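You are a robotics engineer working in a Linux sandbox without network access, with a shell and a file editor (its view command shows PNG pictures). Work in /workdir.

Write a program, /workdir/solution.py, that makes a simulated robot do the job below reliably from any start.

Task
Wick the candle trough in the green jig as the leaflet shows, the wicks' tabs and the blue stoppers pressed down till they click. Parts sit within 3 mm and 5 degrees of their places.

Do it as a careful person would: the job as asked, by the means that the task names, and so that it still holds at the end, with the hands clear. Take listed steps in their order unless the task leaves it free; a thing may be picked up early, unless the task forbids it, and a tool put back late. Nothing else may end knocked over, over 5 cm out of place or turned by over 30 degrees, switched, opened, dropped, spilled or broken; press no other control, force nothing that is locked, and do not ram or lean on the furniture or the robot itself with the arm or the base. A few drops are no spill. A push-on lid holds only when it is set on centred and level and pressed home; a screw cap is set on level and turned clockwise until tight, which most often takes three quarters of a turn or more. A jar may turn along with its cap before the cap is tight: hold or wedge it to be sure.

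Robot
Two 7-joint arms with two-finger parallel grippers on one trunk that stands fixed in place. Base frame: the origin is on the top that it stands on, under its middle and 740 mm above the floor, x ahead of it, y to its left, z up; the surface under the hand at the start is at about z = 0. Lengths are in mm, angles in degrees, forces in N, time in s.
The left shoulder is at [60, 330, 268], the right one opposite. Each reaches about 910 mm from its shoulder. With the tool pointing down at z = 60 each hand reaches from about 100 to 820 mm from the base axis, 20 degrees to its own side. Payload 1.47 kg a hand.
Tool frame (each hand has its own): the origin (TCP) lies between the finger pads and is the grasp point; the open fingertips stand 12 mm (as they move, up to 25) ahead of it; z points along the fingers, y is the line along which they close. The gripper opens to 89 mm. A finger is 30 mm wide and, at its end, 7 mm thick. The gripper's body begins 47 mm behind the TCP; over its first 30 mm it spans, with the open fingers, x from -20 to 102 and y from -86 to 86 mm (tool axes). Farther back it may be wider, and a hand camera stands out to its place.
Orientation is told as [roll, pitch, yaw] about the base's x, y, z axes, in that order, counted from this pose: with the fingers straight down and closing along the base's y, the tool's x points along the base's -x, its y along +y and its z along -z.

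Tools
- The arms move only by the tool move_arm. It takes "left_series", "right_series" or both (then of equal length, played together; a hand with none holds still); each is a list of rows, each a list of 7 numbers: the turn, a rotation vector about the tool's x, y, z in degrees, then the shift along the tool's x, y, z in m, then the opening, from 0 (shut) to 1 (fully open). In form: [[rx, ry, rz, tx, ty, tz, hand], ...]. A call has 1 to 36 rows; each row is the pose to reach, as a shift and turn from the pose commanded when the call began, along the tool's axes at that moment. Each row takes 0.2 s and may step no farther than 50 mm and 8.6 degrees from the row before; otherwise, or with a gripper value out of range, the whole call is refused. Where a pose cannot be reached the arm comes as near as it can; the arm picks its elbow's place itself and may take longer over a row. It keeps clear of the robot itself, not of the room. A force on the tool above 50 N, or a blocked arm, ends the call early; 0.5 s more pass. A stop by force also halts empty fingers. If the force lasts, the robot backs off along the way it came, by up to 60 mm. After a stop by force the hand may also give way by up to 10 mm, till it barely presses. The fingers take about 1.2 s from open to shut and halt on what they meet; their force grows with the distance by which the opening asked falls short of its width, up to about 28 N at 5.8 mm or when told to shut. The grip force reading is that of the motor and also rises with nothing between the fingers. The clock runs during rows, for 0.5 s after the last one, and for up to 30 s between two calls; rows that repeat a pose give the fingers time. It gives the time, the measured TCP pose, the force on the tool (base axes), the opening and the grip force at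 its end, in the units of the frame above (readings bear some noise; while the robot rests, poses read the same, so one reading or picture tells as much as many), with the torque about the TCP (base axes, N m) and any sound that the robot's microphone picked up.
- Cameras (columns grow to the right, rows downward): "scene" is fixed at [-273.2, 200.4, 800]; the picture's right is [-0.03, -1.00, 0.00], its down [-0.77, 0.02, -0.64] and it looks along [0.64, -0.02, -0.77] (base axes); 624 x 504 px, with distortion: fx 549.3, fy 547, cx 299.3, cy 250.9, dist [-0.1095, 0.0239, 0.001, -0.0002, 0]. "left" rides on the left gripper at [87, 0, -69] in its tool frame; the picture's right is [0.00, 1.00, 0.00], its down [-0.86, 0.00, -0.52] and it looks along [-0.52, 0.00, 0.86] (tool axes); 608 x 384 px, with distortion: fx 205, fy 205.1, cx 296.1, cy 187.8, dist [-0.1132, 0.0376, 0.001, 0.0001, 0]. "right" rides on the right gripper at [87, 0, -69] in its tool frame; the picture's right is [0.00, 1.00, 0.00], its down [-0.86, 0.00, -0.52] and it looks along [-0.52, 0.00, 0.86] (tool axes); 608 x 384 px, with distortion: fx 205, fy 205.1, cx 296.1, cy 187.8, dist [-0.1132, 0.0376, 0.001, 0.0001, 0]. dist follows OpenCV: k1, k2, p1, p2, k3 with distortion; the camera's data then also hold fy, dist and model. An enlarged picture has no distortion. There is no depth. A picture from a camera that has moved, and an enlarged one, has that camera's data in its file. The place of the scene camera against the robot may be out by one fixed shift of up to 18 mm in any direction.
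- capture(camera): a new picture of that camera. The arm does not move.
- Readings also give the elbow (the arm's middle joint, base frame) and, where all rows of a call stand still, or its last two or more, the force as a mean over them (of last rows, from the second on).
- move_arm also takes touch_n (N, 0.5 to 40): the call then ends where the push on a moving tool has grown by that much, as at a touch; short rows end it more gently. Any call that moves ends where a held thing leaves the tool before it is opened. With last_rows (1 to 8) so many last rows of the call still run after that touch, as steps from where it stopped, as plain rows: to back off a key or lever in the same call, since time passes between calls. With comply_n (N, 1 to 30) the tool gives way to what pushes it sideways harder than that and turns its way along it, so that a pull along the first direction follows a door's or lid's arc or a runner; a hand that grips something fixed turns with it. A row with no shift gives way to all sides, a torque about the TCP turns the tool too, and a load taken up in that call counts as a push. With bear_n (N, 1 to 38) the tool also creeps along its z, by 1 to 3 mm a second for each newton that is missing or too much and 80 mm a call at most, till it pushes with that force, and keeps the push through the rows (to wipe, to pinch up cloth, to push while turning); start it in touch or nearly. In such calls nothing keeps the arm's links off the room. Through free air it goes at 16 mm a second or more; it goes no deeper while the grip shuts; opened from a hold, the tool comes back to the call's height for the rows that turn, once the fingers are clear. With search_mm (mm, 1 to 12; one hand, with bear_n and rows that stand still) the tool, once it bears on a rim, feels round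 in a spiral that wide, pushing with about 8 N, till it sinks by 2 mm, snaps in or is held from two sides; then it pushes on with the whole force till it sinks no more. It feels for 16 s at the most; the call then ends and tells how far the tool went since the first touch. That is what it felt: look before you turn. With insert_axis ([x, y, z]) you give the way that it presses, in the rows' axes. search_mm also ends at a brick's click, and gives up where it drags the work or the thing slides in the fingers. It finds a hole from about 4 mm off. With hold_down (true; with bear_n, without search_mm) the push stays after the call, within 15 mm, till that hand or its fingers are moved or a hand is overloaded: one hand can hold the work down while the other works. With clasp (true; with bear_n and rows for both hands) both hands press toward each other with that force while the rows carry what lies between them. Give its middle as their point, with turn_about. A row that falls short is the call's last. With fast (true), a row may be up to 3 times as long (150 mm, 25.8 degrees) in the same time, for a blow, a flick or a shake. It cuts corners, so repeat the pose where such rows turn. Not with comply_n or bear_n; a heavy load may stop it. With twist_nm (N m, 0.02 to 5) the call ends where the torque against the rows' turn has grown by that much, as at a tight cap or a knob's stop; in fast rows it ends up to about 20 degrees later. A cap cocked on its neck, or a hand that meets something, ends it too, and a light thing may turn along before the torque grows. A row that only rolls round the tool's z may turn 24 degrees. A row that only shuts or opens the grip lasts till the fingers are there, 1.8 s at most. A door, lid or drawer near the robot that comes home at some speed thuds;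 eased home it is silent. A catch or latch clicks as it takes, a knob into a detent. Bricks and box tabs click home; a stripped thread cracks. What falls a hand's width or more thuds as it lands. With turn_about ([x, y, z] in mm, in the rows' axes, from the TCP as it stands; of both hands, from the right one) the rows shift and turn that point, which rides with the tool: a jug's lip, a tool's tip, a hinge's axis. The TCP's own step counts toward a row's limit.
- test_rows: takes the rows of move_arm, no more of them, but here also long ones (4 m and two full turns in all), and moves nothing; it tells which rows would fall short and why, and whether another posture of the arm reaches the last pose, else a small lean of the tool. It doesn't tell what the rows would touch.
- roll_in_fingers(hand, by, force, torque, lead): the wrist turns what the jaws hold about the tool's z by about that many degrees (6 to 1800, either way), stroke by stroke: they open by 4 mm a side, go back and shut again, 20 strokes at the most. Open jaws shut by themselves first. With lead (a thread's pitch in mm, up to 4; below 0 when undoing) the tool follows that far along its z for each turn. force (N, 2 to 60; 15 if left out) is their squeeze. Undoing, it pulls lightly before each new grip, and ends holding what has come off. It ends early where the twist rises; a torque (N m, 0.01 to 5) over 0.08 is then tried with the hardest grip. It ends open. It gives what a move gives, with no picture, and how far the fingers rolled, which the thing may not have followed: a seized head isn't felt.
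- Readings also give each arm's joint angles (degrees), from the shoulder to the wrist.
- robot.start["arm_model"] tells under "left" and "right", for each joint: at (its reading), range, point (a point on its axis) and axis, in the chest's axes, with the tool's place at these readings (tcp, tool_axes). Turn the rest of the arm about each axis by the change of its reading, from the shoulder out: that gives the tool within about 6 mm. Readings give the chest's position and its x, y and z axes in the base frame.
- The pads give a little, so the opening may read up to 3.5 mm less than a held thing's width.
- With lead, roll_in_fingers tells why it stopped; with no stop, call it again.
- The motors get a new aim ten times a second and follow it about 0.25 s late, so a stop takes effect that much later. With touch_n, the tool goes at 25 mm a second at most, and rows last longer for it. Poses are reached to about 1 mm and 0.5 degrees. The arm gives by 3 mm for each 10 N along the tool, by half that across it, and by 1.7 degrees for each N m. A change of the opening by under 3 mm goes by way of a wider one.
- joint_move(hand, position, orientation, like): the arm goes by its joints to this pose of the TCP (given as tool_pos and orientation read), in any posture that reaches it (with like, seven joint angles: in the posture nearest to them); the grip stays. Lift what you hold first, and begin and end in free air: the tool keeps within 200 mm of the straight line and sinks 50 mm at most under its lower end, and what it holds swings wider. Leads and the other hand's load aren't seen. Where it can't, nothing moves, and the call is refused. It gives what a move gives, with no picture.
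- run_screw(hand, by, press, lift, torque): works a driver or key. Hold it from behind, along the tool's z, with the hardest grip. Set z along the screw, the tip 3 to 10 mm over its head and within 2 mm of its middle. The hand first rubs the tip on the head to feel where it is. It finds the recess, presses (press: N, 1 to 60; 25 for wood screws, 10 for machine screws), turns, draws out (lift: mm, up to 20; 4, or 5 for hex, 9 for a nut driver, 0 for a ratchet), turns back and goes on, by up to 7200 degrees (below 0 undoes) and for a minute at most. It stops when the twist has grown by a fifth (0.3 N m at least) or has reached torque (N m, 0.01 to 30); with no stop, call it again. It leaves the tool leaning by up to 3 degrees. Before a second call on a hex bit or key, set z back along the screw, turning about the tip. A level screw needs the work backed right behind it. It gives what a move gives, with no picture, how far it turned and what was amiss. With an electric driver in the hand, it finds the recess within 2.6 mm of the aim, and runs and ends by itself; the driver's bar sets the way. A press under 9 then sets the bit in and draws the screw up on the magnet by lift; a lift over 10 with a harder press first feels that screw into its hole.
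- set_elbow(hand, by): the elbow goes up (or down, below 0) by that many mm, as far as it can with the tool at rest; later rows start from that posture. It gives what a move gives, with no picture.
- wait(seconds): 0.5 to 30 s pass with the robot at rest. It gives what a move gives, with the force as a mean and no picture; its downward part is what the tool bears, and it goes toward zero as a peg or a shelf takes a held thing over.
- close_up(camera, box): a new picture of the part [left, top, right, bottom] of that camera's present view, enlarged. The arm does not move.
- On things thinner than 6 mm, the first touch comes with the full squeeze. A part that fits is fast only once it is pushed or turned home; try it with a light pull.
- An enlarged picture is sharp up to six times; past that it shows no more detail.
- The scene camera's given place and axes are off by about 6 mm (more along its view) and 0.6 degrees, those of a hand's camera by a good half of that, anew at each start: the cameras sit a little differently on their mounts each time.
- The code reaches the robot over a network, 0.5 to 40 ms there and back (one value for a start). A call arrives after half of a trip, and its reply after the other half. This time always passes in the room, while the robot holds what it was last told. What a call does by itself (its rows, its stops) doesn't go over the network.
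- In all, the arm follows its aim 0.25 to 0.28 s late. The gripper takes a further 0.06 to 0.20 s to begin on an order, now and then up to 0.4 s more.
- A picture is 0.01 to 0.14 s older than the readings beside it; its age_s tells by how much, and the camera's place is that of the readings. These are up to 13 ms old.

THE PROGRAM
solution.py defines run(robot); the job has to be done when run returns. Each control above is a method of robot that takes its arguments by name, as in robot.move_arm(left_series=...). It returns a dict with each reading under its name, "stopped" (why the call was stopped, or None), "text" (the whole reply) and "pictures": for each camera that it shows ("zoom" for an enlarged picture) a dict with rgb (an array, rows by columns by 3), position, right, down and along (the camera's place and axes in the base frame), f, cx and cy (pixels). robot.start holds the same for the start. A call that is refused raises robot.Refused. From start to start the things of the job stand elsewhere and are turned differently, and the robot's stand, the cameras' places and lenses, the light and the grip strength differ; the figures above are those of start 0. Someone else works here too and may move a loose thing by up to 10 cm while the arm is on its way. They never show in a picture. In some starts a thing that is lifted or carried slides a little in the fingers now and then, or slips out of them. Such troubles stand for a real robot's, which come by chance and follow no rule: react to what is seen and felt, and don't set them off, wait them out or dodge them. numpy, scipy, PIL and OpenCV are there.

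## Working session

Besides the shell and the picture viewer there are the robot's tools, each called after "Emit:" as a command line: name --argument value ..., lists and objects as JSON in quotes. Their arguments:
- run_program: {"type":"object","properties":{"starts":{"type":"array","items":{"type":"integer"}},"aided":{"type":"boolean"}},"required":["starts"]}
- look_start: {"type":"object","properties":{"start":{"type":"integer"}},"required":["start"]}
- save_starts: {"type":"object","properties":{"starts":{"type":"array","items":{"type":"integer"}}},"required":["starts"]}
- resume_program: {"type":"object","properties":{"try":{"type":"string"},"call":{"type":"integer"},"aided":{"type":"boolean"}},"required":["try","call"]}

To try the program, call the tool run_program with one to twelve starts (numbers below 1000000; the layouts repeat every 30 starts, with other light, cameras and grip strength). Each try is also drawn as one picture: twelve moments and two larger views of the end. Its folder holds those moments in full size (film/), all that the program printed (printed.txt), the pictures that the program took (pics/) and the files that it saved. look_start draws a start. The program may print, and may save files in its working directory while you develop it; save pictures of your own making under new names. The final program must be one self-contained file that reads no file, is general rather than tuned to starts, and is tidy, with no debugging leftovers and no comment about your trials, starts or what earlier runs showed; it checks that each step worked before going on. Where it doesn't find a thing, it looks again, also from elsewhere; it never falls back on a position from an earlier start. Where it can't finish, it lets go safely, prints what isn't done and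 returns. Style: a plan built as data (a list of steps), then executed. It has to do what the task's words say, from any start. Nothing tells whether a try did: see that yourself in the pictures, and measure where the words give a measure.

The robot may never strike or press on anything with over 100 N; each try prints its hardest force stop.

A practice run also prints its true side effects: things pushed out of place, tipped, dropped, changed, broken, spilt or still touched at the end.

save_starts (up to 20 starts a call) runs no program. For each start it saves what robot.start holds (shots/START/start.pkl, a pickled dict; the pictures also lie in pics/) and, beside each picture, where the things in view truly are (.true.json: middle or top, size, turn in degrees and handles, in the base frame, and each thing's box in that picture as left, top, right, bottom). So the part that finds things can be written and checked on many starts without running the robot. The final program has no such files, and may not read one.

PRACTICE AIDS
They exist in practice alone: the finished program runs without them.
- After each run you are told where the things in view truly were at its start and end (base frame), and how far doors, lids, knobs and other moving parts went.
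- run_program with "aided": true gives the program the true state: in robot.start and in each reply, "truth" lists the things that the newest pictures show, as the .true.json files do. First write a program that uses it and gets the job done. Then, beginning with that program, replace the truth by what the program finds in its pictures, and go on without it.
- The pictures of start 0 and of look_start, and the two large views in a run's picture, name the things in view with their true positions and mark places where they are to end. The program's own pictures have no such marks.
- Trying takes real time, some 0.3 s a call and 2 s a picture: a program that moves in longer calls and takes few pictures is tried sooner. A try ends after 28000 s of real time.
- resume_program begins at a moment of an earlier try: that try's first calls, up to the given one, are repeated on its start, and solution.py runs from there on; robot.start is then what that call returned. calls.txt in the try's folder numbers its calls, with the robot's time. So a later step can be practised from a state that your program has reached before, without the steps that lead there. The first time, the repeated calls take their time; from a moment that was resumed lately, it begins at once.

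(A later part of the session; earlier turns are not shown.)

```bash
cd /workdir && cat parts/p7_cell.py parts/p8_take.py
```

```text
# ---------------------------------------------------------------- the things and where they are

# width: between the fingers; opening: to take it; release: to let it go; floor: height of the fingertips over its foot;
# turns: in how many steps it may be turned; spots: x, y at which it may be taken when it stands; pinches: where on its
# axis it may be taken when it has fallen over; balls: x, y, z, radius that fill it.
Kind = namedtuple("Kind", "width height opening release floor turns spots pinches balls")
KINDS = {
    "trough": Kind(56, 46, 84, 70, 14, 2, [(0, 0)], (), [(x, 0, 23, 34) for x in (-66, -33, 0, 33, 66)]),
    "wick": Kind(2.5, WICK_LENGTH, 24, 16, 66, 12, [(0, 0)], (20, 35, 50, 65, 80),
                 [(0, 0, 4, 10), (0, 0, 30, 4), (0, 0, 55, 4)]),
    "bar": Kind(22, 8, 46, 30, -4, 2, [(x, 0) for x in (0, -35, 35, -70, 70)], (),
                [(x, 0, 4, 12) for x in np.linspace(-105, 105, 13)]),
    "stopper": Kind(15, 13, 27, 24, 2, 12, [(0, 0)], (5,), [(0, 0, 4, 10)]),
}
BY_ONE_WALL = KINDS["trough"]._replace(width=4, opening=22, release=16, floor=20, spots=[(0, -26), (0, 26)])


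class Thing:
    """state is "loose", "fallen", "held", "lost" or "seated"; home is where it was last taken from."""

    def __init__(self, name, place, holder=None):
        self.name, self.place, self.home, self.holder = name, place, place, holder
        self.kind, self.shape, self.long = KINDS.get(name), SHAPES[name], name in ("trough", "bar")
        self.state, self.mishaps = "loose", 0
        self.in_hand = self.play = self.step = None

    def bodies(self):
        return bodies(self.name, self.place)

    def solids(self):
        parts = TROUGH_SHELL if self.name == "trough" else self.shape[0][1] + self.shape[0][2]
        return [solid(self.place @ pose((part.min(0) + part.max(0)) / 2), np.ptp(part, axis=0) / 2) for part in parts]

    def surroundings(self, margin):
        """The corners of a box round it."""
        points = np.vstack(self.shape[0][1] + self.shape[0][2])
        return moved(self.place, box(*zip(points.min(0) - (margin, margin, 0), points.max(0) + (margin, margin, 0))))


class Cell:
    """The robot's hands and what is known of the bench."""

    def __init__(self, robot):
        self.robot, self.things, self.walls, self.sounds, self.knocks = robot, [], [], [], 0
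        self.hands = [Hand(self, side) for side in ("left", "right")]
        self.active, self.bench, self.half, self.bare = self.hands[0], None, None, None

    def all(self, name, *states):
        return [thing for thing in self.things if thing.name == name and (not states or thing.state in states)]

    def one(self, name):
        return self.all(name)[0]

    def other(self, hand):
        return self.hands[hand is self.hands[0]]

    def shift(self, thing, place):
        """Notes a thing's new place; what stands in it goes along."""
        place = max((place, place @ flat(yaw=180)), key=lambda each: each[:3, 0] @ thing.place[:3, 0])
        for each in self.things:
            if each.holder is thing:
                each.place = place @ inv(thing.place) @ each.place
        thing.place = place

    def leaflet(self, half_width=210, padding=0):
        """The leaflet as an obstacle, filled in behind its face."""
        return solid(self.one("leaflet").place @ FACE @ flat(0, 152, -85), (half_width, 152, 85), padding)

    def space(self, hand, alone=False):
        """The obstacles for a hand; if alone, the other arm is taken to have stepped aside as far as it can."""
        large, other = [*self.walls, self.leaflet(215, 10)], self.other(hand)
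        if alone:
            large.append(solid(pose(other.chain.foot), (0, 0, 400), 75))
        else:
            centres, radii = other.chain.balls(other.joints, hand_balls(other.width))
            large += [solid(pose(centre), (0, 0, 0), radius + 12) for centre, radius in zip(centres[0], radii)
                      if radius > 15]
        return Space(large, self.solids())

    def solids(self, but=None):
        """The bench, then the low things that rest on it."""
        things = [thing for thing in self.things if thing.state not in ("held", "lost") and thing.name != "leaflet"]
        return [BENCH] + [part for thing in things if thing is not but for part in thing.solids()]

    def hiding(self, *names):
        """The parts of those things that may hide another."""
        return [part for name in names for thing in self.all(name, "loose", "seated") for part in thing.bodies()]

    def sweep(self, shift, turn):
        """Shifts and turns both hands about their wrists; returns a picture from each."""
        wrist = flat(z=-246)
        steps = [wrist @ pose(k * np.array(shift), k * np.array(turn)) @ inv(wrist) for k in np.arange(1, 13) / 12]
        rows = [row(step, FULL_OPENING) for step in steps]
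        self.hands[0].call(self.robot.move_arm, left_series=rows, right_series=rows)
        views = [hand.look() for hand in self.hands]
        for hand in self.hands:
            hand.aim = hand.tool
        return views

    def survey(self):
        """Raises both hands, tips their cameras towards the robot, rolls them if need be, and finds all roughly."""
        views = self.sweep((0, 0, -60), (0, 0, 0))
        for turn in ((0, 45, 0), (0, 0, 45), (0, 0, -90)):
            views += self.sweep((0, 0, 0), turn)
            for hand in self.hands:
                hand.eye.tune([view for view in views if view.eye is hand.eye])
            if self.map_bench(Survey(views)):
                break
        else:
            raise Hopeless("the bench and the leaflet on it can't be made out")
        survey = Survey(views, self.hiding("leaflet"))
        self.bare = (survey.votes("wood", 0) > 0.6 * survey.votes(None, 0) + 0.1) & self.bench_top(0)
        for name in ("jig", "trough", "bar"):
            place = survey.find(PATTERNS[name], self.bench_top(20))[0][1]
            self.things.append(Thing(name, raised(place, 12 if name == "bar" else 0)))
        places = [place for _, place in survey.find(PATTERNS["holder"], self.bench_top(20), 2)]
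        blue = survey.votes("blue", 22)
        places.sort(key=lambda place: blue[within(place, (65, 20))].sum())
        for name, height, place in zip(("wick", "stopper"), (6, 14), places):
            holder = Thing(name + " holder", place)
            self.things += [holder] + [Thing(name, place @ flat(x, 0, height), holder) for x in SLOTS]

    def map_bench(self, survey):
        """Finds the bench top, the leaflet and the walls at the bench's sides; false if the leaflet isn't seen."""
        self.bench, self.half = survey.bench()
        place = survey.find(PATTERNS["leaflet"], self.bench_top(70), turns=360)[0][1]
        place, match = fit(SHAPES["leaflet"], place, survey.views, (10, 10, 0, 0, 0, 3), 14)
        if match < 0.22:
            return False
        self.things.append(Thing("leaflet", place))
        wall, seen = survey.votes("wall", 0), survey.votes(None, 0)
        for turn, (ahead, across) in zip((0, 90, 180, 270), (self.half, self.half[::-1]) * 2):
            edge = self.bench @ flat(yaw=turn) @ flat(ahead)
            strip = within(edge @ flat(110), (80, across))
            if wall[strip].sum() >= 0.55 * seen[strip].sum():
                self.walls.append(solid(edge @ flat(500), (500, 3000, 3000)))
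        return True

    def bench_top(self, margin):
        return within(self.bench, self.half - margin)

    def open_spots(self, near):
        """A few places on bare wood: well away from walls and things, ahead of the robot and not far from a point."""
        space = self.space(self.active, True)
        free = cv2.distanceTransform(self.bare.astype("u1"), cv2.DIST_L2, 3)[::5, ::5] * CELL
        points = np.dstack([GRID[::5, ::5], np.zeros(free.shape)])
        free = np.minimum(free, distance(space.small[1:], points))
        score = 4 * np.minimum(free, 70) + np.minimum(distance(space.large + STAND, points + 100 * UP), 200)
        score += np.minimum(points[..., 0], 220) - 0.3 * norm(points - near, axis=2)
        score[free < 25] = -np.inf
        spots = []
        while len(spots) < 4 and np.isfinite(score.max()):
            spots.append(points[np.unravel_index(score.argmax(), score.shape)])
            score[norm(points - spots[-1], axis=2) < 120] = -np.inf
        return spots

    def use(self, hand, postures=()):
        """Makes a hand the working one: the other arm steps aside for the bench and for these postures."""
        self.active = hand
        self.park(self.other(hand), postures)
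        if not hand.eye.calibrated and self.one("jig").state != "lost":
            self.calibrate(hand)

    def park(self, hand, postures):
        """Draws an arm up and away from the work and from where the other arm is going, unless it is well away."""
        chain, balls = hand.chain, hand.balls()
        choices = chain.random.uniform((-165, -60, -20, 35, 0, 40, 0), (165, 20, 20, 140, 0, 110, 0), (800, 7))
        choices = np.vstack([hand.joints, choices + hand.joints * np.eye(7)[6]])
        centres, radii = chain.balls(choices, balls)
        centres, radii = centres[:, radii > 20], radii[radii > 20]

        def crowding(points, sizes, wanted):
            gaps = (cdist(centres.reshape(-1, 3), points) - sizes).min(1).reshape(len(choices), -1) - radii
            return (np.maximum(0, 1 - gaps / wanted) ** 2).sum(1)

        work = [thing.place[:3, 3] + z * UP for thing in self.things for z in (150, 300, 450)
                if thing.name == "jig" or thing.kind and thing.state != "seated"]
        cost = 20 * crowding(work, 0, 300)
        if len(postures):
            theirs, sizes = self.other(hand).chain.balls(np.array(postures), balls)
            cost += 150 * crowding(theirs[:, sizes > 20].reshape(-1, 3), np.tile(sizes[sizes > 20], len(theirs)), 130)
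        free = chain.clearance(choices, balls, self.space(hand))
        cost += 3 * np.maximum(0, 50 - free) + 0.15 * norm((centres - chain.foot)[..., :2], axis=2).max(1)
        cost += 0.1 * abs(choices - hand.joints).sum(1) + 0.05 * centres[..., 2].max(1)
        cost[1:] += np.where(free[1:] > 15, 25, np.inf)
        for index in np.argsort(cost)[:8]:
            try:
                return hand.travel(choices[index]) if index else None
            except Trouble:
                continue

    def in_sight(self, hand, tools, point):
        """Whether the hand's camera, at these tool poses, would see a point past the mast and the leaflet."""
        cameras = (np.array(tools) @ hand.mount)[:, None, :3, 3]
        rays = point + np.linspace(0.15, 1, 20)[:, None] * (cameras - point)
        return np.minimum(distance(STAND, rays), leeway(self.space(hand, True), rays, 0)).min(1) > 6

    def visit(self, hand, point, away, yaws, tilts):
        """Brings the camera to where it sees a point from that far away, clear of the fingers; false if it can't."""
        seen = hand.mount[:3, 3] + away * np.array([-0.26, 0, 0.966])
        tools = [flat(*point, yaw) @ pose(turn=(0, tilt, 0)) @ FINGERS_DOWN @ pose(-seen)
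                 for yaw in yaws for tilt in tilts]
        tracks = [[tool] for tool, free in zip(tools, self.in_sight(hand, tools, point)) if free]
        try:
            return bool(tracks) and hand.reach(tracks) >= 0
        except Trouble:
            return False

    def calibrate(self, hand):
        """Views the jig from all round, which tells both where it is and how the camera sits."""
        jig, views = self.one("jig"), []
        hand.grip(FULL_OPENING)
        for count, yaw in enumerate(yaw_of(hand.aim @ FINGERS_DOWN) + np.arange(0, 360, 60)):
            away, tilts = (280, (15, 25)) if count % 2 else (205, (0, -10))
            point, near = jig.place[:3, 3] + 20 * UP, yaw + np.array([0, -20, 20])
            if self.visit(hand, point, away, near, tilts) or self.visit(hand, point, away + 60, near, (0, 20, 40)):
                views.append(hand.look(jig.surroundings(10)))
        hiding = self.hiding("trough", "bar", "leaflet")
        place, match = fit(jig.shape, jig.place, views, reach=16, hiding=hiding, calibrate=True) if views else (0, 0)
        if len(views) < 3 or match < 0.5:
            hand.eye.fix = np.eye(4)
            jig.state = "loose" if self.other(hand).eye.calibrated else "lost"
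            raise Trouble(f"the {hand.side} camera can't make out the jig")
        jig.place, hand.eye.calibrated = place, True


# ---------------------------------------------------------------- taking a part

TILTS = (0, -15, 15, -30, 30)
LIFT = 115.0  # a part is taken from this far above
CLEAR = 128.0  # the height of a part's foot at which it passes over the wicks
STEADY = (2, 0.7, 0.15, 0.2, 0.3, 0.2)  # how well a held part's pose is known: along the pads, across them, up
UNSTEADY = (1, 0.7, 1, 0.5, 2, 0.5)  # the same for one that had fallen over
SLIDING = (0.6, 0.7, 6, 0.3, 3, 0.3)  # and how it may sink and swing between the pads

Hold = namedtuple("Hold", "cost kind spot tool")  # tool: the tool's pose in the part's own frame


def side_on(thing, tool):
    """Whether the camera would see a stopper from so low, once that is upright, that it can't judge depth."""
    return thing.name == "stopper" and tool[2, 0] < -0.3


def standing_holds(thing):
    """The ways to hold a part that stands; a tilted finger takes it nearer to its corner."""
    for kind in [KINDS[thing.name]] + [BY_ONE_WALL] * (thing.name == "trough"):
        for tilt, (x, y) in itertools.product((*TILTS, 42), kind.spots):
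            side = 1 if tilt >= 0 else -1
            corner = flat(x + side * 15 * (1 - abs(tilt) / 45) ** 1.5, y, max(kind.floor, 2 - thing.place[2, 3]))
            tool = corner @ pose(turn=(0, tilt, 0)) @ FINGERS_DOWN @ flat(side * 15, 0, -fingertip(kind.width))
            cost = 3 * abs(x) + 5 * abs(y) + 100 * (tilt not in TILTS)
            yield Hold(cost + 40 * side_on(thing, tool), kind, (x, y), tool)


def fallen_holds(thing, solids):
    """The same for a part that has fallen over: the pads' lower corners go as far past its axis as there is room."""
    kind = KINDS[thing.name]
    leans = [(0, side) for side in (0, -0.5, 0.5, -1, 1)]
    leans += [(side * tilt, side) for tilt in (15, 30, 45, 55) for side in (-1, 1)]
    turns = range(0, 360, 15) if thing.name == "stopper" else (90, 270)
    grips = [(opening, margin, room) for margin, room in ((6, 1), (4.5, 0.6), (3.5, 0.6), (2.5, 0.4), (1.3, -1))
             for opening in (kind.opening, kind.width + 7)]
    for along, turn, (tilt, side) in itertools.product(kind.pinches, turns, leans):
        heading = yaw_of(thing.place @ flat(yaw=90)) + turn
        point = flat(*moved(thing.place, (0, 0, along)), heading) @ pose(turn=(0, tilt, 0)) @ FINGERS_DOWN
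        for opening, margin, room in grips:
            tips = point @ flat(side * (15 - margin), 0, margin)
            swept = box(np.linspace(-15, 15, 13), np.linspace(-1, 1, 17) * (opening / 2 + 7), (0.5, -8, -25, -50))
            if (distance(solids, moved(tips, swept)).reshape(-1, 4) > (room, 1, 1, 1)).all():
                cost = 100 / margin + 5 * abs(side) + 20 * (turn % 180 != 90) + 30 * abs(np.sin(np.radians(2 * turn)))
                tool = inv(thing.place) @ tips @ flat(z=-fingertip(kind.width))
                cost += 15 * (opening < kind.opening) + 150 * side_on(thing, tool)
                yield Hold(cost, kind._replace(opening=opening), None, tool)
                break


def spun(place, turns):
    return [place @ flat(yaw=yaw) for yaw in np.linspace(0, 360, turns, endpoint=False)]


def track(tool, height):
    """Three poses on the way straight down to a tool pose."""
    return [raised(tool, height), raised(tool, height / 2), tool]


def set_tracks(places, in_hand):
    return [track(place @ inv(in_hand), CLEAR - place[2, 3]) for place in places]


def pick_tracks(cell, hand, thing, hold):
    """The tool's tracks down to a part, plumb or slanting in along the fingers, and a cost that is added to each."""
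    tools = [place @ hold.tool for place in spun(thing.place, thing.kind.turns if abs(thing.place[2, 2]) > 0.95 else 1)]
    slants = (0, 1) if tilt_of(tools[0]) > 10 else (0,)
    tracks = [[flat(*(25 - z) * slant * tool[:2, 2], z) @ tool for z in (LIFT, 70, 25)] + [tool]
              for slant in slants for tool in tools]
    in_sight = cell.in_sight(hand, np.concatenate(tracks), thing.place[:3, 3] + 8 * UP).reshape(len(tracks), -1).all(1)
    return tracks, np.where(in_sight, 0, 120) + 12 * np.repeat(slants, len(tools))


def choose(cell, thing, holds, aims, barred):
    """The hand and the hold that suit both taking a part and bringing it to one of the aims, with the postures.

    Each aim is a set of places; an earlier one is better.
    """
    options, least, best = [], np.inf, None
    for (rank, places), hold, hand in itertools.product(enumerate(aims), holds, cell.hands):
        tilts = tilt_of(np.array([thing.place, places[0]]) @ hold.tool)
        key = rank, hand.side, *np.round(np.r_[hold.tool[2, :3] * 10, hold.tool[2, 3] / 8])
        cost = hold.cost + barred[key] + barred[hold.spot] + barred[hand] + 0.4 * tilts.sum() + tilts @ tilts / 100
        cost += 300 * rank + 12 * (hand is not cell.active) + 12 * (not hand.eye.calibrated)
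        if tilts.max() < 63 and abs((places[0] @ hold.tool)[2, 1]) < 0.1:
            options.append((cost, key, hand, hold, places))
    for cost, key, hand, hold, places in sorted(options, key=lambda option: option[0]):
        if cost >= least:
            break
        space, postures = cell.space(hand, alone=True), []
        for (tracks, extra), opening in ((pick_tracks(cell, hand, thing, hold), hold.kind.opening),
                                         ((set_tracks(places, inv(hold.tool)), 0), hold.kind.release)):
            if cost < least:
                costs, joints = hand.chain.postures(np.array(tracks), hand_balls(opening), space, None)
                cost += (costs + extra).min()
                postures += list(joints[(costs + extra).argmin()])
        if cost < least:
            least, best = cost, (key, hand, hold, places, postures)
    return best


def measure(cell, thing, views, reach):
    """Updates the place of a part on the bench, and of its holder, from views; false if it is not there."""
    holder = thing.holder
    if holder and thing.name == "wick":
        place, match = fit(SHAPES["pockets"], holder.place, views, reach=reach, hiding=cell.hiding("wick"))
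        place = place @ inv(holder.place) @ thing.place
        if len(views) > 1:  # from a single side, a wick may not stand out against its holder
            match = min(match, fit(thing.shape[1:], place, views, (1, 1, 0, 1, 1, 0), 2.5)[1])
    else:
        play = FLAT if thing.long else ROUND
        place, match = fit(thing.shape, thing.place, views, play, reach, pivot=flat(*thing.place[:3, 3]))
        if thing.long:
            match = min(match, ends_match(views[0], place, thing.shape[0]))
    enough = 0.25 if thing.name == "wick" and thing.state == "loose" and not holder else 0.45
    if match < enough or apart(place, thing.place) > (2.5 if thing.state == "fallen" else 1.5 * reach):
        return False
    if holder:
        cell.shift(holder, place @ inv(thing.place) @ holder.place)
    if thing.state != "fallen":
        thing.place = place
    return True


def confirm(cell, hand, thing, reach):
    """Looks whether a part still is within reach (mm) of where it was."""
    shown = [thing, thing.holder] if thing.holder and thing.name == "wick" else [thing]
    view = hand.look(np.vstack([each.surroundings(reach + 4) for each in shown]))
    if not measure(cell, thing, [view], reach):
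        thing.state = "lost"
        raise Trouble(f"the {thing.name} is not where it was")


def pick(cell, hand, thing, hold):
    """Takes a part and lifts it; one that stands is kept in sight all the way down."""
    kind, fallen = hold.kind, thing.state == "fallen"
    hand.grip(kind.opening)
    tracks, extra = pick_tracks(cell, hand, thing, hold)
    thing.place = tracks[hand.reach(tracks, extra)][-1] @ inv(hold.tool)
    confirm(cell, hand, thing, 4 if fallen else 16)
    hand.glide(raised(thing.place @ hold.tool, 24 if fallen else kind.height - kind.floor + 12))
    if not fallen:
        confirm(cell, hand, thing, 4)
    if hand.glide(raised(thing.place @ hold.tool, -1.8 * fallen), 2 if fallen else 25, touch=4):
        if apart(hand.tool, thing.place @ hold.tool) > 3:
            thing.state = "lost"
            raise Trouble(f"the fingers met something on the way to the {thing.name}")
        hand.glide(hand.tool)
    if not fallen:
        confirm(cell, hand, thing, 3)
    hand.grip(0)
    if not max(0.8 * kind.width - 1, kind.width - 5) < hand.width < (1.4 if fallen else 1.1) * kind.width + 1:
        thing.state = "lost"
        raise Trouble(f"the fingers did not close on the {thing.name}")
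    thing.kind, thing.in_hand, thing.play = kind, inv(hand.tool) @ thing.place, UNSTEADY if fallen else STEADY
    thing.in_hand[1, 3] = inv(hold.tool)[1, 3]  # the fingers have centred it
    hand.load, thing.state, thing.home, thing.holder, thing.step = thing, "held", thing.place, None, None
    withdraw(hand, hand.aim[2, 3] + 100)
    if thing.long:  # a long part that hangs askew must not be carried over the jig
        check_hold(hand)


def withdraw(hand, height):
    """Raises the hand to that height; from under the robot's own parts it is drawn out sideways first."""
    balls, start, space = hand.balls(), hand.aim, hand.cell.space(hand)
    rises = np.arange(35, height - start[2, 3] + 10, 10)[:, None] * UP
    if len(rises):
        ways = np.vstack([ring(radius, 0)[::4] for radius in (0, 30, 60, 90)])
        points = moved(start, balls[:, :3]) + (ways[:, None] + rises)[:, :, None]
        large, small = ((distance(solids, points) - balls[:, 3]).min((1, 2))
                        for solids in (STAND + space.large, space.small))
        way = ways[np.argmax(np.minimum(np.minimum(large, small), 8) - 0.03 * norm(ways, axis=1))]
        if large[0] < 2 and way.any():
            hand.glide(raised(start, 12))
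            hand.glide(flat(*way[:2], 35) @ start)
    hand.rise(height)


def check_hold(hand):
    """Looks how the part lies in the fingers now; returns the picture."""
    thing = hand.load
    thing.place = hand.tool @ thing.in_hand
    view = hand.look(np.vstack([thing.surroundings(8), thing.place[:3, 3] - 30 * UP]))
    expected = hand.tool @ thing.in_hand
    pads = flat(*moved(hand.tool, (0, 0, 18)), yaw_of(hand.tool))
    place, match = fit(thing.shape, expected, [view], thing.play, 3, pivot=pads)
    if match < 0.75 or abs((inv(pads) @ (place - expected))[0, 3]) > 1.1:
        slid, better = fit(thing.shape, expected, [view], SLIDING, 10, pivot=pads)
        place, match = (slid, better) if better > match - 0.05 else (place, match)
    if match < 0.4:
        raise Trouble(f"the {thing.name} has shifted in the fingers")
    thing.place, thing.in_hand = place, inv(hand.tool) @ place
    return view


def let_go(hand, state):
    thing, hand.load = hand.load, None
    thing.place, thing.state = hand.tool @ thing.in_hand, state
    hand.grip(thing.kind.release)


def put_down(hand, places):
    """Sets the held part down at the best of some places; unless it stands there, it will have to be looked for."""
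    thing = hand.load
    tracks = set_tracks([raised(place, 8) for place in places], thing.in_hand)
    index = hand.reach(tracks, balls=hand_balls(thing.kind.release))
    hover, _, goal = tracks[index]
    if not hand.glide(goal, touch=4):
        hand.glide(raised(goal, -24), 1, touch=3)
    let_go(hand, "loose" if lean_of(places[index]) < 7 else "lost")
    thing.place = places[index]
    hand.rise(hover[2, 3])
```

```bash
cd /workdir && cat parts/p9_recover.py parts/pa_seat.py
```

```text
# ---------------------------------------------------------------- finding a thing again

ASLANT = (10, 10, 10, 0, 10, 10)  # a long part may have come down with one end on something
TUMBLED = (4, 4, 4, 20, 20, 0)


def look_round(cell, middle, span):
    """Pictures of the bench within span of a point, slanting in from four sides or as many as a hand gets to."""
    views = []
    for hand in (cell.active, cell.other(cell.active)):
        if len(views) < 3:
            cell.use(hand)
            for yaw in yaw_of(hand.aim @ FINGERS_DOWN) + np.array([0, 90, 180, 270]):
                yaws = yaw + np.array([0, -25, 25])
                if (cell.visit(hand, middle, 150 + span, yaws, (-25, -12))
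                        or cell.visit(hand, middle, 200 + span, yaws, (0, 25))):
                    views.append(hand.look(middle + np.vstack([box((-span, span), (-span, span), (0,)), 90 * UP])))
    return views


def find_flat(cell, thing, views, middle, span):
    """Looks for the jig, the trough, the bar or a part's holder; true if the thing is then in view."""
    target = thing.holder or thing
    near = cell.bench_top(0) & (norm(GRID - middle[:2], axis=2) < 1.5 * span)
    for _, place in Survey(views, cell.hiding("leaflet")).find(PATTERNS[target.name.split()[-1]], near, 2):
        if thing.holder:
            place, match = fit(target.shape, place, views, reach=14)
        else:
            place, match = fit(target.shape, raised(place, 6), views, ASLANT, 16)
        if match > (0.55 if thing.kind else 0.3):
            cell.shift(target, place if thing.kind else flat(*place[:2, 3], 0, yaw_of(place)))
            return not thing.holder or measure(cell, thing, views, 4)
    return False


class Sighting:
    """Tells, for points in space, how well several pictures agree on a wick or stopper that is not accounted for."""

    def __init__(self, cell, name, views, middle):
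        self.views, self.images, self.cell = views, [], cell
        self.known = [part for thing in cell.all(name, "loose", "fallen", "seated") for part in thing.solids()]
        lookalike = cell.hiding("leaflet") if name == "wick" else [moved(cell.one("leaflet").place, PRINT)]
        for view in views:
            image = view.colours["blue"]
            if name == "wick":
                scale = view.focal[0] / norm(view.camera[:3, 3] - middle)
                level = view.rgb.min(2)
                ground = cv2.morphologyEx(level, cv2.MORPH_OPEN, np.ones((int(4 * scale + 4) | 1,) * 2, "u1"))
                image = ramp((level - ground) / (np.maximum(ground, np.median(level)) + 30), 0.05, 0.3)
                image *= 1 - 0.7 * np.maximum(view.colours["green"], view.colours["purple"])
            self.images.append(np.where(view.sight(lookalike) == FAR, image, -1).astype("f4"))

    def at(self, points):
        """points is (rows, columns, 3); the picture that agrees best is left out, since it may show mere glare."""
        values = np.array([sample(image, view.project(points)[0], -1) for view, image in zip(self.views, self.images)])
        seen, values = values > -0.1, np.maximum(values, 0)
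        score = (values.sum(0) - values.max(0)) / np.maximum(seen.sum(0) - 1, 1.5)
        on_bench = (abs(moved(inv(self.cell.bench), points)[..., :2]) < self.cell.half).all(2)
        return score * on_bench * (distance(self.known, points) > 4) * (points[..., 2] > -1)

    def best(self, middle, span, pitch, count):
        """The points over the bench round middle at which the pictures agree best, and their scores."""
        steps = np.arange(-span, span, pitch)
        plane, found = middle + np.stack(np.meshgrid(steps, steps, [0]), -1)[:, :, 0], []
        for z in np.arange(1, 80, pitch):
            score = self.at(plane + z * UP).ravel()
            top = np.argsort(-score)[:count]
            found.append(np.column_stack([plane.reshape(-1, 3)[top] + z * UP, score[top]]))
        found = np.vstack(found)
        found = found[np.argsort(-found[:, 3])[:count]]
        return found[:, :3], found[:, 3]


def stood(cell, point):
    """The place of an upright wick whose stem passes through a point: in a pocket, or on whatever is below."""
    pockets = moved(cell.one("wick holder").place, [(x, 0, 6) for x in SLOTS])
    below = point * (1, 1, 0) + np.arange(max(point[2], 1))[:, None] * UP
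    floor = below[distance(cell.solids(), below) <= 0, 2].max()
    return flat(*point[:2], 6 if norm((pockets - point)[:, :2], axis=1).min() < 4 else floor)


def stray_wicks(sighting, middle, span):
    """The poses of a wick along the best wick-long line; unless that is upright, the tab may be at either end."""
    points = sighting.best(middle, span, 1.5, 1000)[0]
    a, b = points[np.random.default_rng(0).integers(len(points), size=(2, 60000))]
    keep = np.nonzero(abs(norm(b - a, axis=1) - 55) < 35)[0][:6000]
    if not keep.size:
        return []
    axes = (b - a)[keep] / norm((b - a)[keep], axis=1, keepdims=True)
    lines = (a + b)[keep, None] / 2 + np.arange(-96, 97, 3)[:, None] * axes[:, None]
    sums = np.cumsum(sighting.at(lines), 1)
    score = 2 * (sums[:, 35:-5] - sums[:, 5:-35]) - (sums[:, 40:] - sums[:, :-40])
    if score.max() <= 5:
        return []
    line, start = np.unravel_index(score.argmax(), score.shape)
    centre = lines[line, start + 20] + 1.5 * axes[line]
    if abs(axes[line, 2]) > 0.98:
        return [stood(sighting.cell, centre)]
    return [pointing(centre - WICK_LENGTH / 2 * axis, axis) for axis in (axes[line], -axes[line])]


def stray_stoppers(sighting, middle, span):
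    """The poses in which a stopper may rest at the best blue blob."""
    points, score = sighting.best(middle, span, 2.5, 150)
    near = cdist(points, points) < 11
    blob = near[(near @ score).argmax()]
    if score[blob].sum() < 20:
        return []
    centre = np.average(points[blob], 0, score[blob])
    attitudes = [(0, 0), (0, 180), *itertools.product(range(0, 360, 45), (49, 90))]
    return [flat(*centre, yaw) @ pose(turn=(0, lean, 0)) @ flat(z=-6) for yaw, lean in attitudes]


def hovering(cell, thing, place):
    """How far a stopper at that place would be above or inside what bears it; its holder's holes take its spigot."""
    holes = moved(cell.one("stopper holder").place, [(x, 0, 14) for x in SLOTS])
    if thing.name != "stopper" or lean_of(place) < 10 and norm(holes - place[:3, 3], axis=1).min() < 3:
        return 0
    return abs(distance(cell.solids(but=thing), np.vstack(bodies(thing.name, place))).min())


def find_stray(cell, thing, views, middle, span):
    """Looks for a wick or a stopper that may lie anyhow, then looks closer; true if it is found."""
    strays, centre = (stray_wicks, flat(z=45)) if thing.name == "wick" else (stray_stoppers, flat(z=6))
    holder = cell.one(thing.name + " holder")
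    if norm(holder.place[:3, 3] - middle) < span + 40:
        place, match = fit(holder.shape, holder.place, views, reach=8)
        cell.shift(holder, place if match > 0.5 else holder.place)
    guesses = strays(Sighting(cell, thing.name, views, middle), middle, span)
    if guesses:
        middle, span = (guesses[0] @ centre)[:3, 3] * (1, 1, 0), centre[2, 3] + 20
        views = look_round(cell, middle + 10 * UP, span)
        guesses = strays(Sighting(cell, thing.name, views, middle), middle, span) if len(views) > 1 else []
    fits = [fit(thing.shape, guess, views, TUMBLED, 4, pivot=guess @ centre) for guess in guesses]
    place, match = max(fits, key=lambda each: each[1] - 0.04 * hovering(cell, thing, each[0]), default=(None, 0))
    fellows = cell.all(thing.name, "loose", "fallen", "seated")
    if match < (0.66 if thing.name == "wick" else 0.5) or any(apart(place, each.place) < 12 for each in fellows):
        return False
    standing, middle = lean_of(place) < 7, (place @ centre)[:3, 3]
    thing.place = pointing(middle, UP if standing else place[:3, 2]) @ inv(centre)
    if standing and thing.name == "wick":
        thing.place = stood(cell, middle)
    thing.state, thing.holder = "loose" if standing else "fallen", None
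    return True


def search(cell, thing):
    """Looks for a lost thing round where it was last, then farther and farther out."""
    last, small = thing.place[:3, 3] * (1, 1, 0), thing.name in ("wick", "stopper")
    tiles = [np.r_[point, 0] for point in GRID[::60, ::60][cell.bench_top(40)[::60, ::60]] if norm(point) < 800]
    tiles.sort(key=lambda tile: norm(tile - last))
    for middle, span in [(last, 110), (last, 200), *((tile, 170) for tile in tiles)]:
        views = look_round(cell, middle, span)
        if len(views) > 1 and (thing.holder or not small) and find_flat(cell, thing, views, middle, span):
            thing.state = "loose"
        if thing.state != "lost" or len(views) > 1 and small and find_stray(cell, thing, views, middle, span):
            return
    raise Hopeless(f"the {thing.name} is nowhere to be seen")


# ---------------------------------------------------------------- seating a part

NUDGES = ((0, 0), (0, 0), (1.3, 0), (-1.3, 0), (0, 1.3), (0, -1.3), (2.6, 0), (-2.6, 0))  # along the tool's x and y


def approach(hand, goal, height, step=25.0):
    """Sinks to that height over goal and settles there; false if something is in the way."""
    if hand.glide(raised(goal, height), step, touch=8):
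        return False
    hand.settle(raised(goal, height))
    return True


def press(hand, goal, force, stride):
    """Pushes towards goal and past it, bit by bit, till something clicks or takes that force; true if it clicked."""
    sounds = hand.cell.sounds
    before = len(sounds)
    for height in np.arange(hand.aim[2, 3] - goal[2, 3] - stride, -12, -stride):
        if hand.force[2] > force or "snap" in sounds[before:]:
            break
        hand.glide(raised(goal, height), 1, give=True)
    return "snap" in sounds[before:]


def set_down(hand, goal, gates):
    """Lowers the held part through each gate till it bears, and centres it; false if it is blocked."""
    for gate, step in zip(gates, (25, 2)):
        if not approach(hand, goal, gate + 2, step):
            return False
    hand.glide(raised(goal, -6), 1, touch=8)
    gap = hand.tool[2, 3] - goal[2, 3]
    if gap < 4.5:
        hand.glide(raised(goal, gap + 1), give=True)
        hand.settle(raised(goal, gap + 1))
    return gap < 4.5


def snap_in(hand, goal, gates):
    """Presses the held wick's tab into its ring; false if it does not click."""
    before = len(hand.cell.sounds)
    if approach(hand, goal, gates[0] + 2):
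        press(hand, goal, 10, 1.5)
    return "snap" in hand.cell.sounds[before:]


def thread_on(hand, goal, gates):
    """Brings the wick's tip just into the held stopper, to let that slide down: a firm hand would lever the tab out.

    Where the aim is in doubt, it goes on till the tip can't be merely beside the spigot.
    """
    depth = gates[1 if hand.load.mishaps or side_on(hand.load, goal) else 0] - 1.4
    if approach(hand, goal, gates[0] + 1, 4):
        for _ in range(14):
            if hand.force[2] > 4:
                break
            if hand.tool[2, 3] - goal[2, 3] < depth:
                return True
            hand.glide(raised(hand.aim, -0.8))
    hand.load.mishaps += 1
    return False


def release_places(step, thing, seat):
    """The ways in which a part can stand over its seat, at the height of the last gate."""
    return spun(raised(seat, step.gates[-1] - seat[2, 3]), thing.kind.turns)


def seat_part(hand, step, seat):
    """Carries the held part over its seat, puts it in and lets go; a stopper is lined up with the tip of its wick."""
    thing = hand.load
    tracks = set_tracks(release_places(step, thing, seat), thing.in_hand)
    seat = spun(seat, thing.kind.turns)[hand.reach(tracks, balls=hand_balls(thing.kind.release))]
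    hover = hand.aim[2, 3]
    for nudge in NUDGES:
        view, target = check_hold(hand), seat
        if thing.name == "stopper":
            plumb = raised(seat, WICK_TOP - BAR_TOP)
            tip, match = fit(SHAPES["tip"], plumb, [view], (1.2, 1.2, 0.7, 0, 0, 0), 2.5, thing.bodies())
            if match > 0.55 + 0.15 * apart(tip, plumb):  # a poor match far off may be the lettering on the bar
                target = raised(tip, (seat - tip)[2, 3])
        goal = target @ inv(thing.in_hand)
        goal = flat(*moved(flat(yaw=yaw_of(goal)), (*nudge, 0))) @ goal
        if step.insert(hand, goal, [gate - seat[2, 3] for gate in step.gates]):
            let_go(hand, "seated")
            thing.place = target
        hand.rise(hover, 2 if thing.name == "bar" else 25)
        if not hand.load:
            return
    raise Trouble(f"the {thing.name} does not go in")


def press_on(cell, thing):
    """Presses a seated wick by its tip, or a stopper with a finger on each side of its wick.

    Returns how far above the part's seated height the fingers stopped.
    """
    hand, point = cell.active, thing.place[:3, 3] + thing.kind.height * UP
    opening, force, stride = (0, 5, 0.8) if thing.name == "wick" else (9, 12, 1.2)
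    ways = list(itertools.product(yaw_of(hand.aim @ FINGERS_DOWN) + np.arange(0, 360, 30), TILTS))
    goals = [flat(*point, yaw) @ pose(turn=(0, tilt, 0)) @ FINGERS_DOWN @ flat(z=-fingertip(opening))
             for yaw, tilt in ways]
    hover = CLEAR + 12 - point[2]
    tracks = [track(raised(goal, 14), hover - 14) for goal in goals]
    goal = goals[hand.reach(tracks, [1.2 * abs(tilt) for _, tilt in ways], hand_balls(opening))]
    hand.grip(opening)
    before = len(cell.sounds)
    hand.glide(raised(goal, 4 if thing.name == "wick" else 8), 2, touch=4)
    if "snap" not in cell.sounds[before:]:
        press(hand, goal, force, stride)
    height = hand.tool[2, 3] - goal[2, 3]
    hand.rise(goal[2, 3] + hover, 2)
    return height


def secure(cell, seat):
    """Presses the seated parts till each has clicked, and once more for each tab that popped out meanwhile."""
    def away(part):
        return norm((part.place - seat)[:2, 3])

    wicks, stoppers = (sorted(cell.all(name, "seated"), key=away) for name in ("wick", "stopper"))
    queue = stoppers[:1] + wicks + stoppers[1:]
    for _ in range(16):
        owed = len(wicks + stoppers) + cell.sounds.count("pop") - cell.sounds.count("snap")
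        if owed <= 0 or not queue:
            cell.sounds += ["snap"] * owed
            return
        part, before = queue.pop(0), len(cell.sounds)
        height = press_on(cell, part)
        heard = cell.sounds[before:]
        if "snap" not in heard and height > 3:
            raise Trouble(f"a {part.name} does not go down")
        if "snap" not in heard and (height < -6 or part in stoppers and inspect(cell, [part])):
            if part in stoppers or not cell.all("bar", "seated"):  # the bar keeps a wick from getting away
                part.state = "lost"
            raise Trouble(f"a {part.name} is not in its place")
        if "pop" in heard:
            again = [wick for wick in wicks if wick is not part or heard[-1] == "pop"]
            queue = again + [each for each in queue if each not in again]
    raise Trouble("a wick's tab does not stay in its ring")


def inspect(cell, things):
    """Looks at the jig from both sides; returns those of the seated things that are not seen at their places."""
    hand, jig, views, amiss = cell.active, cell.one("jig"), [], []
    for turn in (60, 240):
        yaws = yaw_of(jig.place) + turn + np.array([0, 30, 60, -25, 85])
        if cell.visit(hand, jig.place[:3, 3] + 60 * UP, 240, yaws, (0, -12, 15)):
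            views.append(hand.look(moved(jig.place, box((-130, 130), (-45, 45), (0, 110)))))
    for thing in things if views else ():
        hiding = {"trough": [moved(jig.place, part) for part in POSTS + GUIDES] + cell.hiding("bar"),
                  "bar": cell.hiding("stopper")}.get(thing.name, [])
        seen, match = fit(thing.shape, thing.place, views, (2, 2, 1, 1, 1, 1), 4, hiding)
        if match < 0.55 or norm((seen - thing.place)[:2, 3]) > 3.5:
            amiss.append(thing)
    return amiss


# ---------------------------------------------------------------- the plan

# A part goes to x, z of its base. Gates are the heights of its foot at which it passes something tight on the way.
Step = namedtuple("Step", "part base x z gates insert")
PLAN = [
    Step("trough", "jig", 0, PLATE_TOP, (68, 22), set_down),
    *(Step("wick", "trough", x, RING_FLOOR - PLATE_TOP, (21.5,), snap_in) for x in SEATS),
    Step("bar", "jig", 0, POCKET_FLOOR, (WICK_TOP, 68), set_down),
    *(Step("stopper", "trough", x, BAR_TOP - PLATE_TOP, (WICK_TOP + 5, WICK_TOP), thread_on) for x in SEATS),
]


def seat_of(cell, step):
    return cell.one(step.base).place @ flat(step.x, 0, step.z)


def handy(cell, thing, places):
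    """The better of some places for a lying part: where a hand can slant in over its top end, so as to stand it up.

    Its camera then hangs low, and should have bare bench under it.
    """
    slant = flat(z=thing.kind.height / 2) @ pose(turn=(0, -45, 0)) @ FINGERS_DOWN
    tracks = np.array([track(raised(place @ slant, 25), LIFT) for place in places])
    costs = np.min([hand.chain.postures(tracks, hand_balls(thing.kind.opening), cell.space(hand, True), None)[0]
                    for hand in cell.hands], 0)
    for index, camera in enumerate(tracks[:, -1] @ cell.active.mount):
        costs[index] += 0.5 * (~cell.bare & within(flat(*camera[:2, 3]), (50, 50))).sum()
    return [place for place, cost in zip(places, costs) if cost < costs.min() + 40]


def stopovers(cell, thing):
    """Sets of places in the open for a fallen part: upright, lying on or just over the bench, or as it is now."""
    def resting(attitude):
        depth = np.vstack(bodies(thing.name, attitude))[:, 2].min()
        return [spot @ raised(attitude, -depth) for spot in spots]

    spots = [place for spot in cell.open_spots(thing.place[:3, 3]) for place in spun(flat(*spot), 8)]
    lying = handy(cell, thing, resting(pose(turn=(0, 90, 0)))) if spots else []
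    aims = [spots * (thing.name == "wick"), lying, [raised(place, 15) for place in lying]]
    return [places for places in aims + [resting(pose(turn=turn_of(thing.place)))] if places]


def fetch(cell, step, thing, barred):
    """Takes a part so that it can go to its seat; a fallen one may first be stood up or laid down in the open."""
    seats = release_places(step, thing, seat_of(cell, step))
    holds, aims = list(standing_holds(thing)), [seats]
    if thing.state == "fallen":
        holds = list(fallen_holds(thing, [*cell.solids(but=thing), cell.leaflet()]))
        aims = [seats] * (thing.name == "stopper") + stopovers(cell, thing)
    choice = choose(cell, thing, holds, aims, barred)
    if not choice:
        thing.state, thing.mishaps = "lost", thing.mishaps + 3  # it may have settled otherwise by now
        raise Trouble(f"no hand can take the {thing.name} and seat it")
    key, hand, hold, places, postures = choice
    barred.update({key: 50, hold.spot: 50})
    cell.use(hand, postures)
    pick(cell, hand, thing, hold)
    if places is not seats:
        put_down(hand, places)


def back_off(cell):
    """Puts back what the working hand holds and lifts the hand out of the way."""
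    hand = cell.active
    if hand.load:
        hand.rise(hand.aim[2, 3] + CLEAR - (hand.tool @ hand.load.in_hand)[2, 3], 2)
        put_down(hand, [hand.load.home])
    hand.grip(max(hand.opening, min(hand.width + 20, FULL_OPENING)))
    withdraw(hand, 170)


def next_part(cell, name):
    """The part to go on with; one that keeps failing, or has fallen among its standing fellows, is left till later."""
    def rank(thing):
        crowded = any(apart(thing.place, other.place) < 150 for other in cell.all(name, "loose"))
        return thing.mishaps // 3, thing.state == "fallen" and crowded
    return min(cell.all(name, "loose", "fallen"), key=rank)


def carry_out(cell, step):
    """Does one step of the plan; after a mishap it finds the part again and has another go."""
    barred, thing, shaken = Counter(), None, False
    for _ in range(14):
        try:
            if shaken:
                shaken = False
                back_off(cell)
            for each in cell.things:
                if each.state == "lost":
                    search(cell, each)
            if not thing or thing.state != "seated":
                thing = next_part(cell, step.part)
                fetch(cell, step, thing, barred)
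            if thing.state == "held":
                seat_part(cell.active, step, seat_of(cell, step))
            if thing.state == "seated":
                secure(cell, seat_of(cell, step))
                if step.insert is not set_down or not inspect(cell, [thing]):
                    thing.step = step
                    return
                thing.state = "lost"
                raise Trouble(f"the {thing.name} does not sit right")
        except Trouble as trouble:
            print(f"{trouble}; trying again")
            barred[cell.active] += 10
            shaken = True
            if thing:
                thing.mishaps += 1
    raise Hopeless(f"the {step.part} could not be put in")


def undone(cell):
    """The steps of the plan whose part is not in its seat."""
    return [step for step in PLAN if all(thing.step is not step for thing in cell.all(step.part, "seated"))]


def give_up(cell):
    """Puts back what is held or, failing that, lowers it till it bears and lets it go there."""
    hand = cell.active
    for lower in (False, True):
        try:
            if lower and hand.load:
                hand.glide(raised(hand.aim, -hand.aim[2, 3]), touch=4)
                let_go(hand, "lost")
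            return back_off(cell)
        except (Hopeless, Trouble) as trouble:
            print(trouble)


def run(robot):
    cell = Cell(robot)
    try:
        cell.survey()
        while undone(cell):
            carry_out(cell, undone(cell)[0])
        amiss = inspect(cell, [thing for thing in cell.things if thing.kind and thing.name != "wick"])
        secure(cell, cell.one("jig").place)
        print(f"Not seen in place: {', '.join(thing.name for thing in amiss)}" if amiss else "The trough is wicked.")
    except (Hopeless, Trouble) as trouble:
        print(f"Stopped, as {trouble}. Not done: {', '.join(step.part for step in undone(cell)) or 'the last check'}")
        give_up(cell)
```

```bash
cd /workdir && ls dev && cat dev/debug.py && cat dev/vf.py && cat build.sh && ls runs | tail -15 && ls runs/054_start307 | head -30
```

```text
base.py
cam.py
coarse.pkl
conv.py
data.py
debug.py
drop.py
e1.py
e2.py
e3.py
e4.py
e5.py
e6.py
e7.py
ed.py
full.py
inject.py
inject2.py
inject3.py
inject4.py
inject5.py
inject6.py
inject7.py
kin.py
lab.py
lg.sh
lib.py
m1.py
m2.py
m3.py
mini.py
mix.py
ov.py
perview.py
rect.py
resume.py
st_thread.py
t_cast.py
t_cost.py
t_ends.py
t_fallen.py
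t_fit.py
t_kin.py
t_moved.py
t_ov.py
t_plan.py
t_rob.py
t_search.py
t_stray.py
t_survey.py
top.py
vf.py
woodcal.py


# ======== development wrapper (not part of the solution)
import time as _time, pickle as _pickle, traceback as _tb, builtins as _b
np.set_printoptions(suppress=True, precision=2, linewidth=200)
_log = open('log.txt', 'w'); _T0 = _time.time(); _N = [0, 0]; _TRUTH = [[]]
def _say(*a):
    _b.print('%4.0f' % (_time.time() - _T0), *a, file=_log, flush=True)
def print(*a):
    _b.print(*a); _say('##', *a)
def _show(T): return '%s y%.1f l%.1f' % (T[:3, 3], yaw_of(T), lean_of(T))
def _draw(view, shape, place, hiding=()):
    im = np.ascontiguousarray(np.clip(view.rgb, 0, 255).astype('u1')[:, :, ::-1])
    pts, nrm, found, st = find_edges(view, place, shape, view.sight(hiding), 0.6, False)
    if len(pts):
        px = view.project(moved(place, pts))[0]; e = abs(((px - found) * nrm).sum(1))
        for a, s, x in zip(px, st, e): cv2.circle(im, tuple((a * 16).astype(int).tolist()), 10, (0, 255, 0) if s > .2 and x < 1.5 else (0, 0, 255), -1, 16, 4)
    return im
_fit = fit
def fit(shape, guess, views, play=FLAT, reach=12.0, hiding=(), pivot=None, calibrate=False):
    place, match = _fit(shape, guess, views, play, reach, hiding, pivot, calibrate)
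    name = ([k for k, v in SHAPES.items() if v is shape or v[0] is shape[0] or v[-1] is shape[0]] or ['other'])[0]
    _N[1] += 1
    _pickle.dump(dict(name=name, shape=shape, guess=guess, views=[v.number for v in views], play=play, reach=reach, hiding=hiding, pivot=pivot, place=place, fix=[v.eye.fix for v in views]), open('f%03d.pkl' % _N[1], 'wb'))
    for k, v in enumerate(views[:6]): cv2.imwrite('f%03d_%d.jpg' % (_N[1], k), _draw(v, shape, place, hiding), [1, 88])
    ref = inv(pivot) if pivot is not None else np.eye(4)
    _say('  fit%03d' % _N[1], name, 'q%.2f' % match, _show(ref @ place), 'd', (ref @ place - ref @ guess)[:3, 3], ('CAL %s %s' % (views[0].eye.fix[:3, 3], turn_of(views[0].eye.fix)) if calibrate else ''))
    if play is SLIDING: _say('## slid?', name, (ref @ place - ref @ guess)[:3, 3], 'q%.2f' % match)
    return place, match
_vinit = View.__init__
def _view_init(self, picture, eye, mount, robot_parts=()):
    _vinit(self, picture, eye, mount, robot_parts)
    _N[0] += 1; self.number = _N[0]
    _pickle.dump((dict(picture, mount=mount, rgb=cv2.imencode('.png', picture['rgb'])[1]), eye.cast, eye.fix, [np.asarray(p, 'f4') for p in robot_parts]), open('v%03d.pkl' % _N[0], 'wb'))
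View.__init__ = _view_init
class _Spy:
    def __init__(s, robot): s._r = robot; s.start = robot.start; s.Refused = robot.Refused; s.n = 0
    def __getattr__(s, name):
        def call(**kw):
            s.n += 1
            try: r = getattr(s._r, name)(**kw)
            except s.Refused as e:
                _say(s.n, name, 'REFUSED', e); raise
            if 'truth' in r: _TRUTH[0] = r['truth']
            if 'pop' in r['text']: _say('## POP at call', s.n)
            if name in ('move_arm', 'joint_move'):
                h = kw.get('hand') or ('left' if 'left_series' in kw else 'right')
                extra = [l for l in r['text'].split('\n') if not l.startswith(('left_', 'right_', 'chest', 'time_s', 'left joints', 'right joints', 'stopped'))]
                _say(s.n, name[:5], h[0], 't%.0f' % r['time_s'], r[h + '_tool_pos'], np.round(r[h + '_orientation']).astype(int), 'F', r[h + '_force'], 'w', r[h + '_gripper_width'],
                     ('q %s dq %.0f' % (np.round(r[h + '_joint angles']).astype(int), abs(np.array(kw['like']) - r[h + '_joint angles']).max()) if 'like' in kw else 'n%d' % len(kw[h + '_series'])),
                     'touch %s' % kw['touch_n'] if 'touch_n' in kw else '', 'STOP ' + r['stopped'][:40] if r['stopped'] else '', ' '.join(extra)[:150])
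            elif name == 'test_rows' and 'fall short' in ' '.join(r): _say(s.n, name, r['text'][:300])
            return r
        return call
def _mark(cell, step):
    things = [dict(vars(t), holder=cell.things.index(t.holder) if t.holder else None, kind=None, shape=None, step=PLAN.index(t.step) if t.step else None) for t in cell.things]
    hands = [dict(aim=h.aim, opening=h.opening, load=cell.things.index(h.load) if h.load else None, eye=vars(h.eye)) for h in cell.hands]
    snap = dict(things=things, hands=hands, walls=cell.walls, bench=cell.bench, half=cell.half, bare=cell.bare, sounds=cell.sounds, step=PLAN.index(step),
                active=cell.hands.index(cell.active) if cell.active else None, truth=_TRUTH[0],
                start=cell.robot.start)
    _pickle.dump(snap, open('s%03d.pkl' % cell.robot.n, 'wb'))
def _restore(robot, snap):
    now, robot.start = robot.start, snap['start']; cell = Cell(robot)
    cell.walls, cell.bench, cell.half, cell.sounds = snap['walls'], snap['bench'], snap['half'], snap['sounds']
    cell.bare = snap['bare'] if 'bare' in snap else cell.bench_top(30)
    cell.things = [Thing(t['name'], t['place']) for t in snap['things']]
    for t, d in zip(cell.things, snap['things']):
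        vars(t).update({k: v for k, v in d.items() if k not in ('kind', 'shape')}, holder=None if d['holder'] is None else cell.things[d['holder']], step=None if d.get('step') is None else PLAN[d['step']])
    for h, d in zip(cell.hands, snap['hands']):
        h.aim, h.opening, h.load = d['aim'], d['opening'], None if d['load'] is None else cell.things[d['load']]; vars(h.eye).update(d['eye']); h.note(now)
    cell.active = cell.hands[snap['active'] or 0]
    return cell
_look_round = look_round
def look_round(cell, middle, span):
    views = _look_round(cell, middle, span); seen = {}
    _pickle.dump(dict(views=[v.number for v in views], middle=middle, span=span, truth=_TRUTH[0], bench=cell.bench, half=cell.half, things=[(t.name, t.place, t.state) for t in cell.things]), open('h%03d.pkl' % cell.robot.n, 'wb'))
    _say('## look_round h%03d' % cell.robot.n, middle, span, len(views))
    return views
_RESUME = None
_run = run
def run(robot):
    spy = _Spy(robot)
    try:
        if _RESUME:
            import base64, zlib
            spy.n, snap = _RESUME[0], _pickle.loads(zlib.decompress(base64.b64decode(_RESUME[1])))
            _go_on(_restore(spy, snap), snap['step'])
        else: _run(spy)
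    except Exception:
        print(_tb.format_exc()[-500:])
    print('real time %.0f' % (_time.time() - _T0))
def _go_on(cell, k):
    for step in PLAN[k:]: carry_out(cell, step)
_find_stray = find_stray
def find_stray(cell, thing, views, middle, span):
    found = _find_stray(cell, thing, views, middle, span)
    c = moved(thing.place, (0, 0, 45 if thing.name == 'wick' else 4))
    T = [t for t in _TRUTH[0] if t['name'] == ('trough wick' if thing.name == 'wick' else 'wick stopper')]
    _say('## stray', thing.name, found, thing.state, c, 'lean %.0f' % lean_of(thing.place), 'truth', min([t['centre'] for t in T], key=lambda p: norm(p - c), default=None))
    return found
_choose = choose
def choose(cell, thing, holds, aims, barred):
    r = _choose(cell, thing, holds, aims, barred)
    if r: _say("## STEP", thing.name, thing.state, r[0], "lean %.0f" % lean_of(r[3][0]), 'n', len(r[3]), 'open', r[2].kind.opening)
    return r
_STEP = [None]; _carry_out = carry_out; _back_off = back_off
def carry_out(cell, step):
    _STEP[0] = step; _mark(cell, step); _carry_out(cell, step)
def back_off(cell):
    _back_off(cell); _mark(cell, _STEP[0] or PLAN[0])
import sys,cv2,numpy as np
ims=[]
for a in sys.argv[2:]:
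    r,n=a.split(':'); im=cv2.imread('/workdir/runs/%s/f%03d_0.jpg'%(r,int(n))); h,w=im.shape[:2]; k=min(500/w,330/h); im=cv2.resize(im,None,fx=k,fy=k,interpolation=cv2.INTER_AREA)
    im=np.pad(im,((0,330-im.shape[0]),(0,500-im.shape[1]),(0,0))); cv2.putText(im,a,(4,14),0,.5,(0,255,255)); ims.append(im)
c=int(sys.argv[1]); ims+=[ims[0]*0]*(-len(ims)%c)
cv2.imwrite('/workdir/v/a.png',np.vstack([np.hstack(ims[i:i+c]) for i in range(0,len(ims),c)]))
#!/bin/bash
cd /workdir
if [ "$1" = final ]; then cat parts/p*.py > solution.py; else cat parts/p*.py dev/debug.py $1 > solution.py; fi
python -c "import ast;ast.parse(open('/workdir/solution.py').read())"; wc -l solution.py
052_start367
052_start376
053_start286
054_start277
054_start286
054_start307
054_start316
054_start337
054_start346
054_start60
054_start61
054_start62
054_start64
054_start65
054_start77
calls.txt
f001.pkl
f001_0.jpg
f001_1.jpg
f001_2.jpg
f001_3.jpg
f002.pkl
f002_0.jpg
f002_1.jpg
f002_2.jpg
f002_3.jpg
f002_4.jpg
f002_5.jpg
f003.pkl
f003_0.jpg
f004.pkl
f004_0.jpg
f005.pkl
f005_0.jpg
f006.pkl
f006_0.jpg
f007.pkl
f007_0.jpg
f008.pkl
f008_0.jpg
f008_1.jpg
f009.pkl
f009_0.jpg
f010.pkl
f010_0.jpg
```

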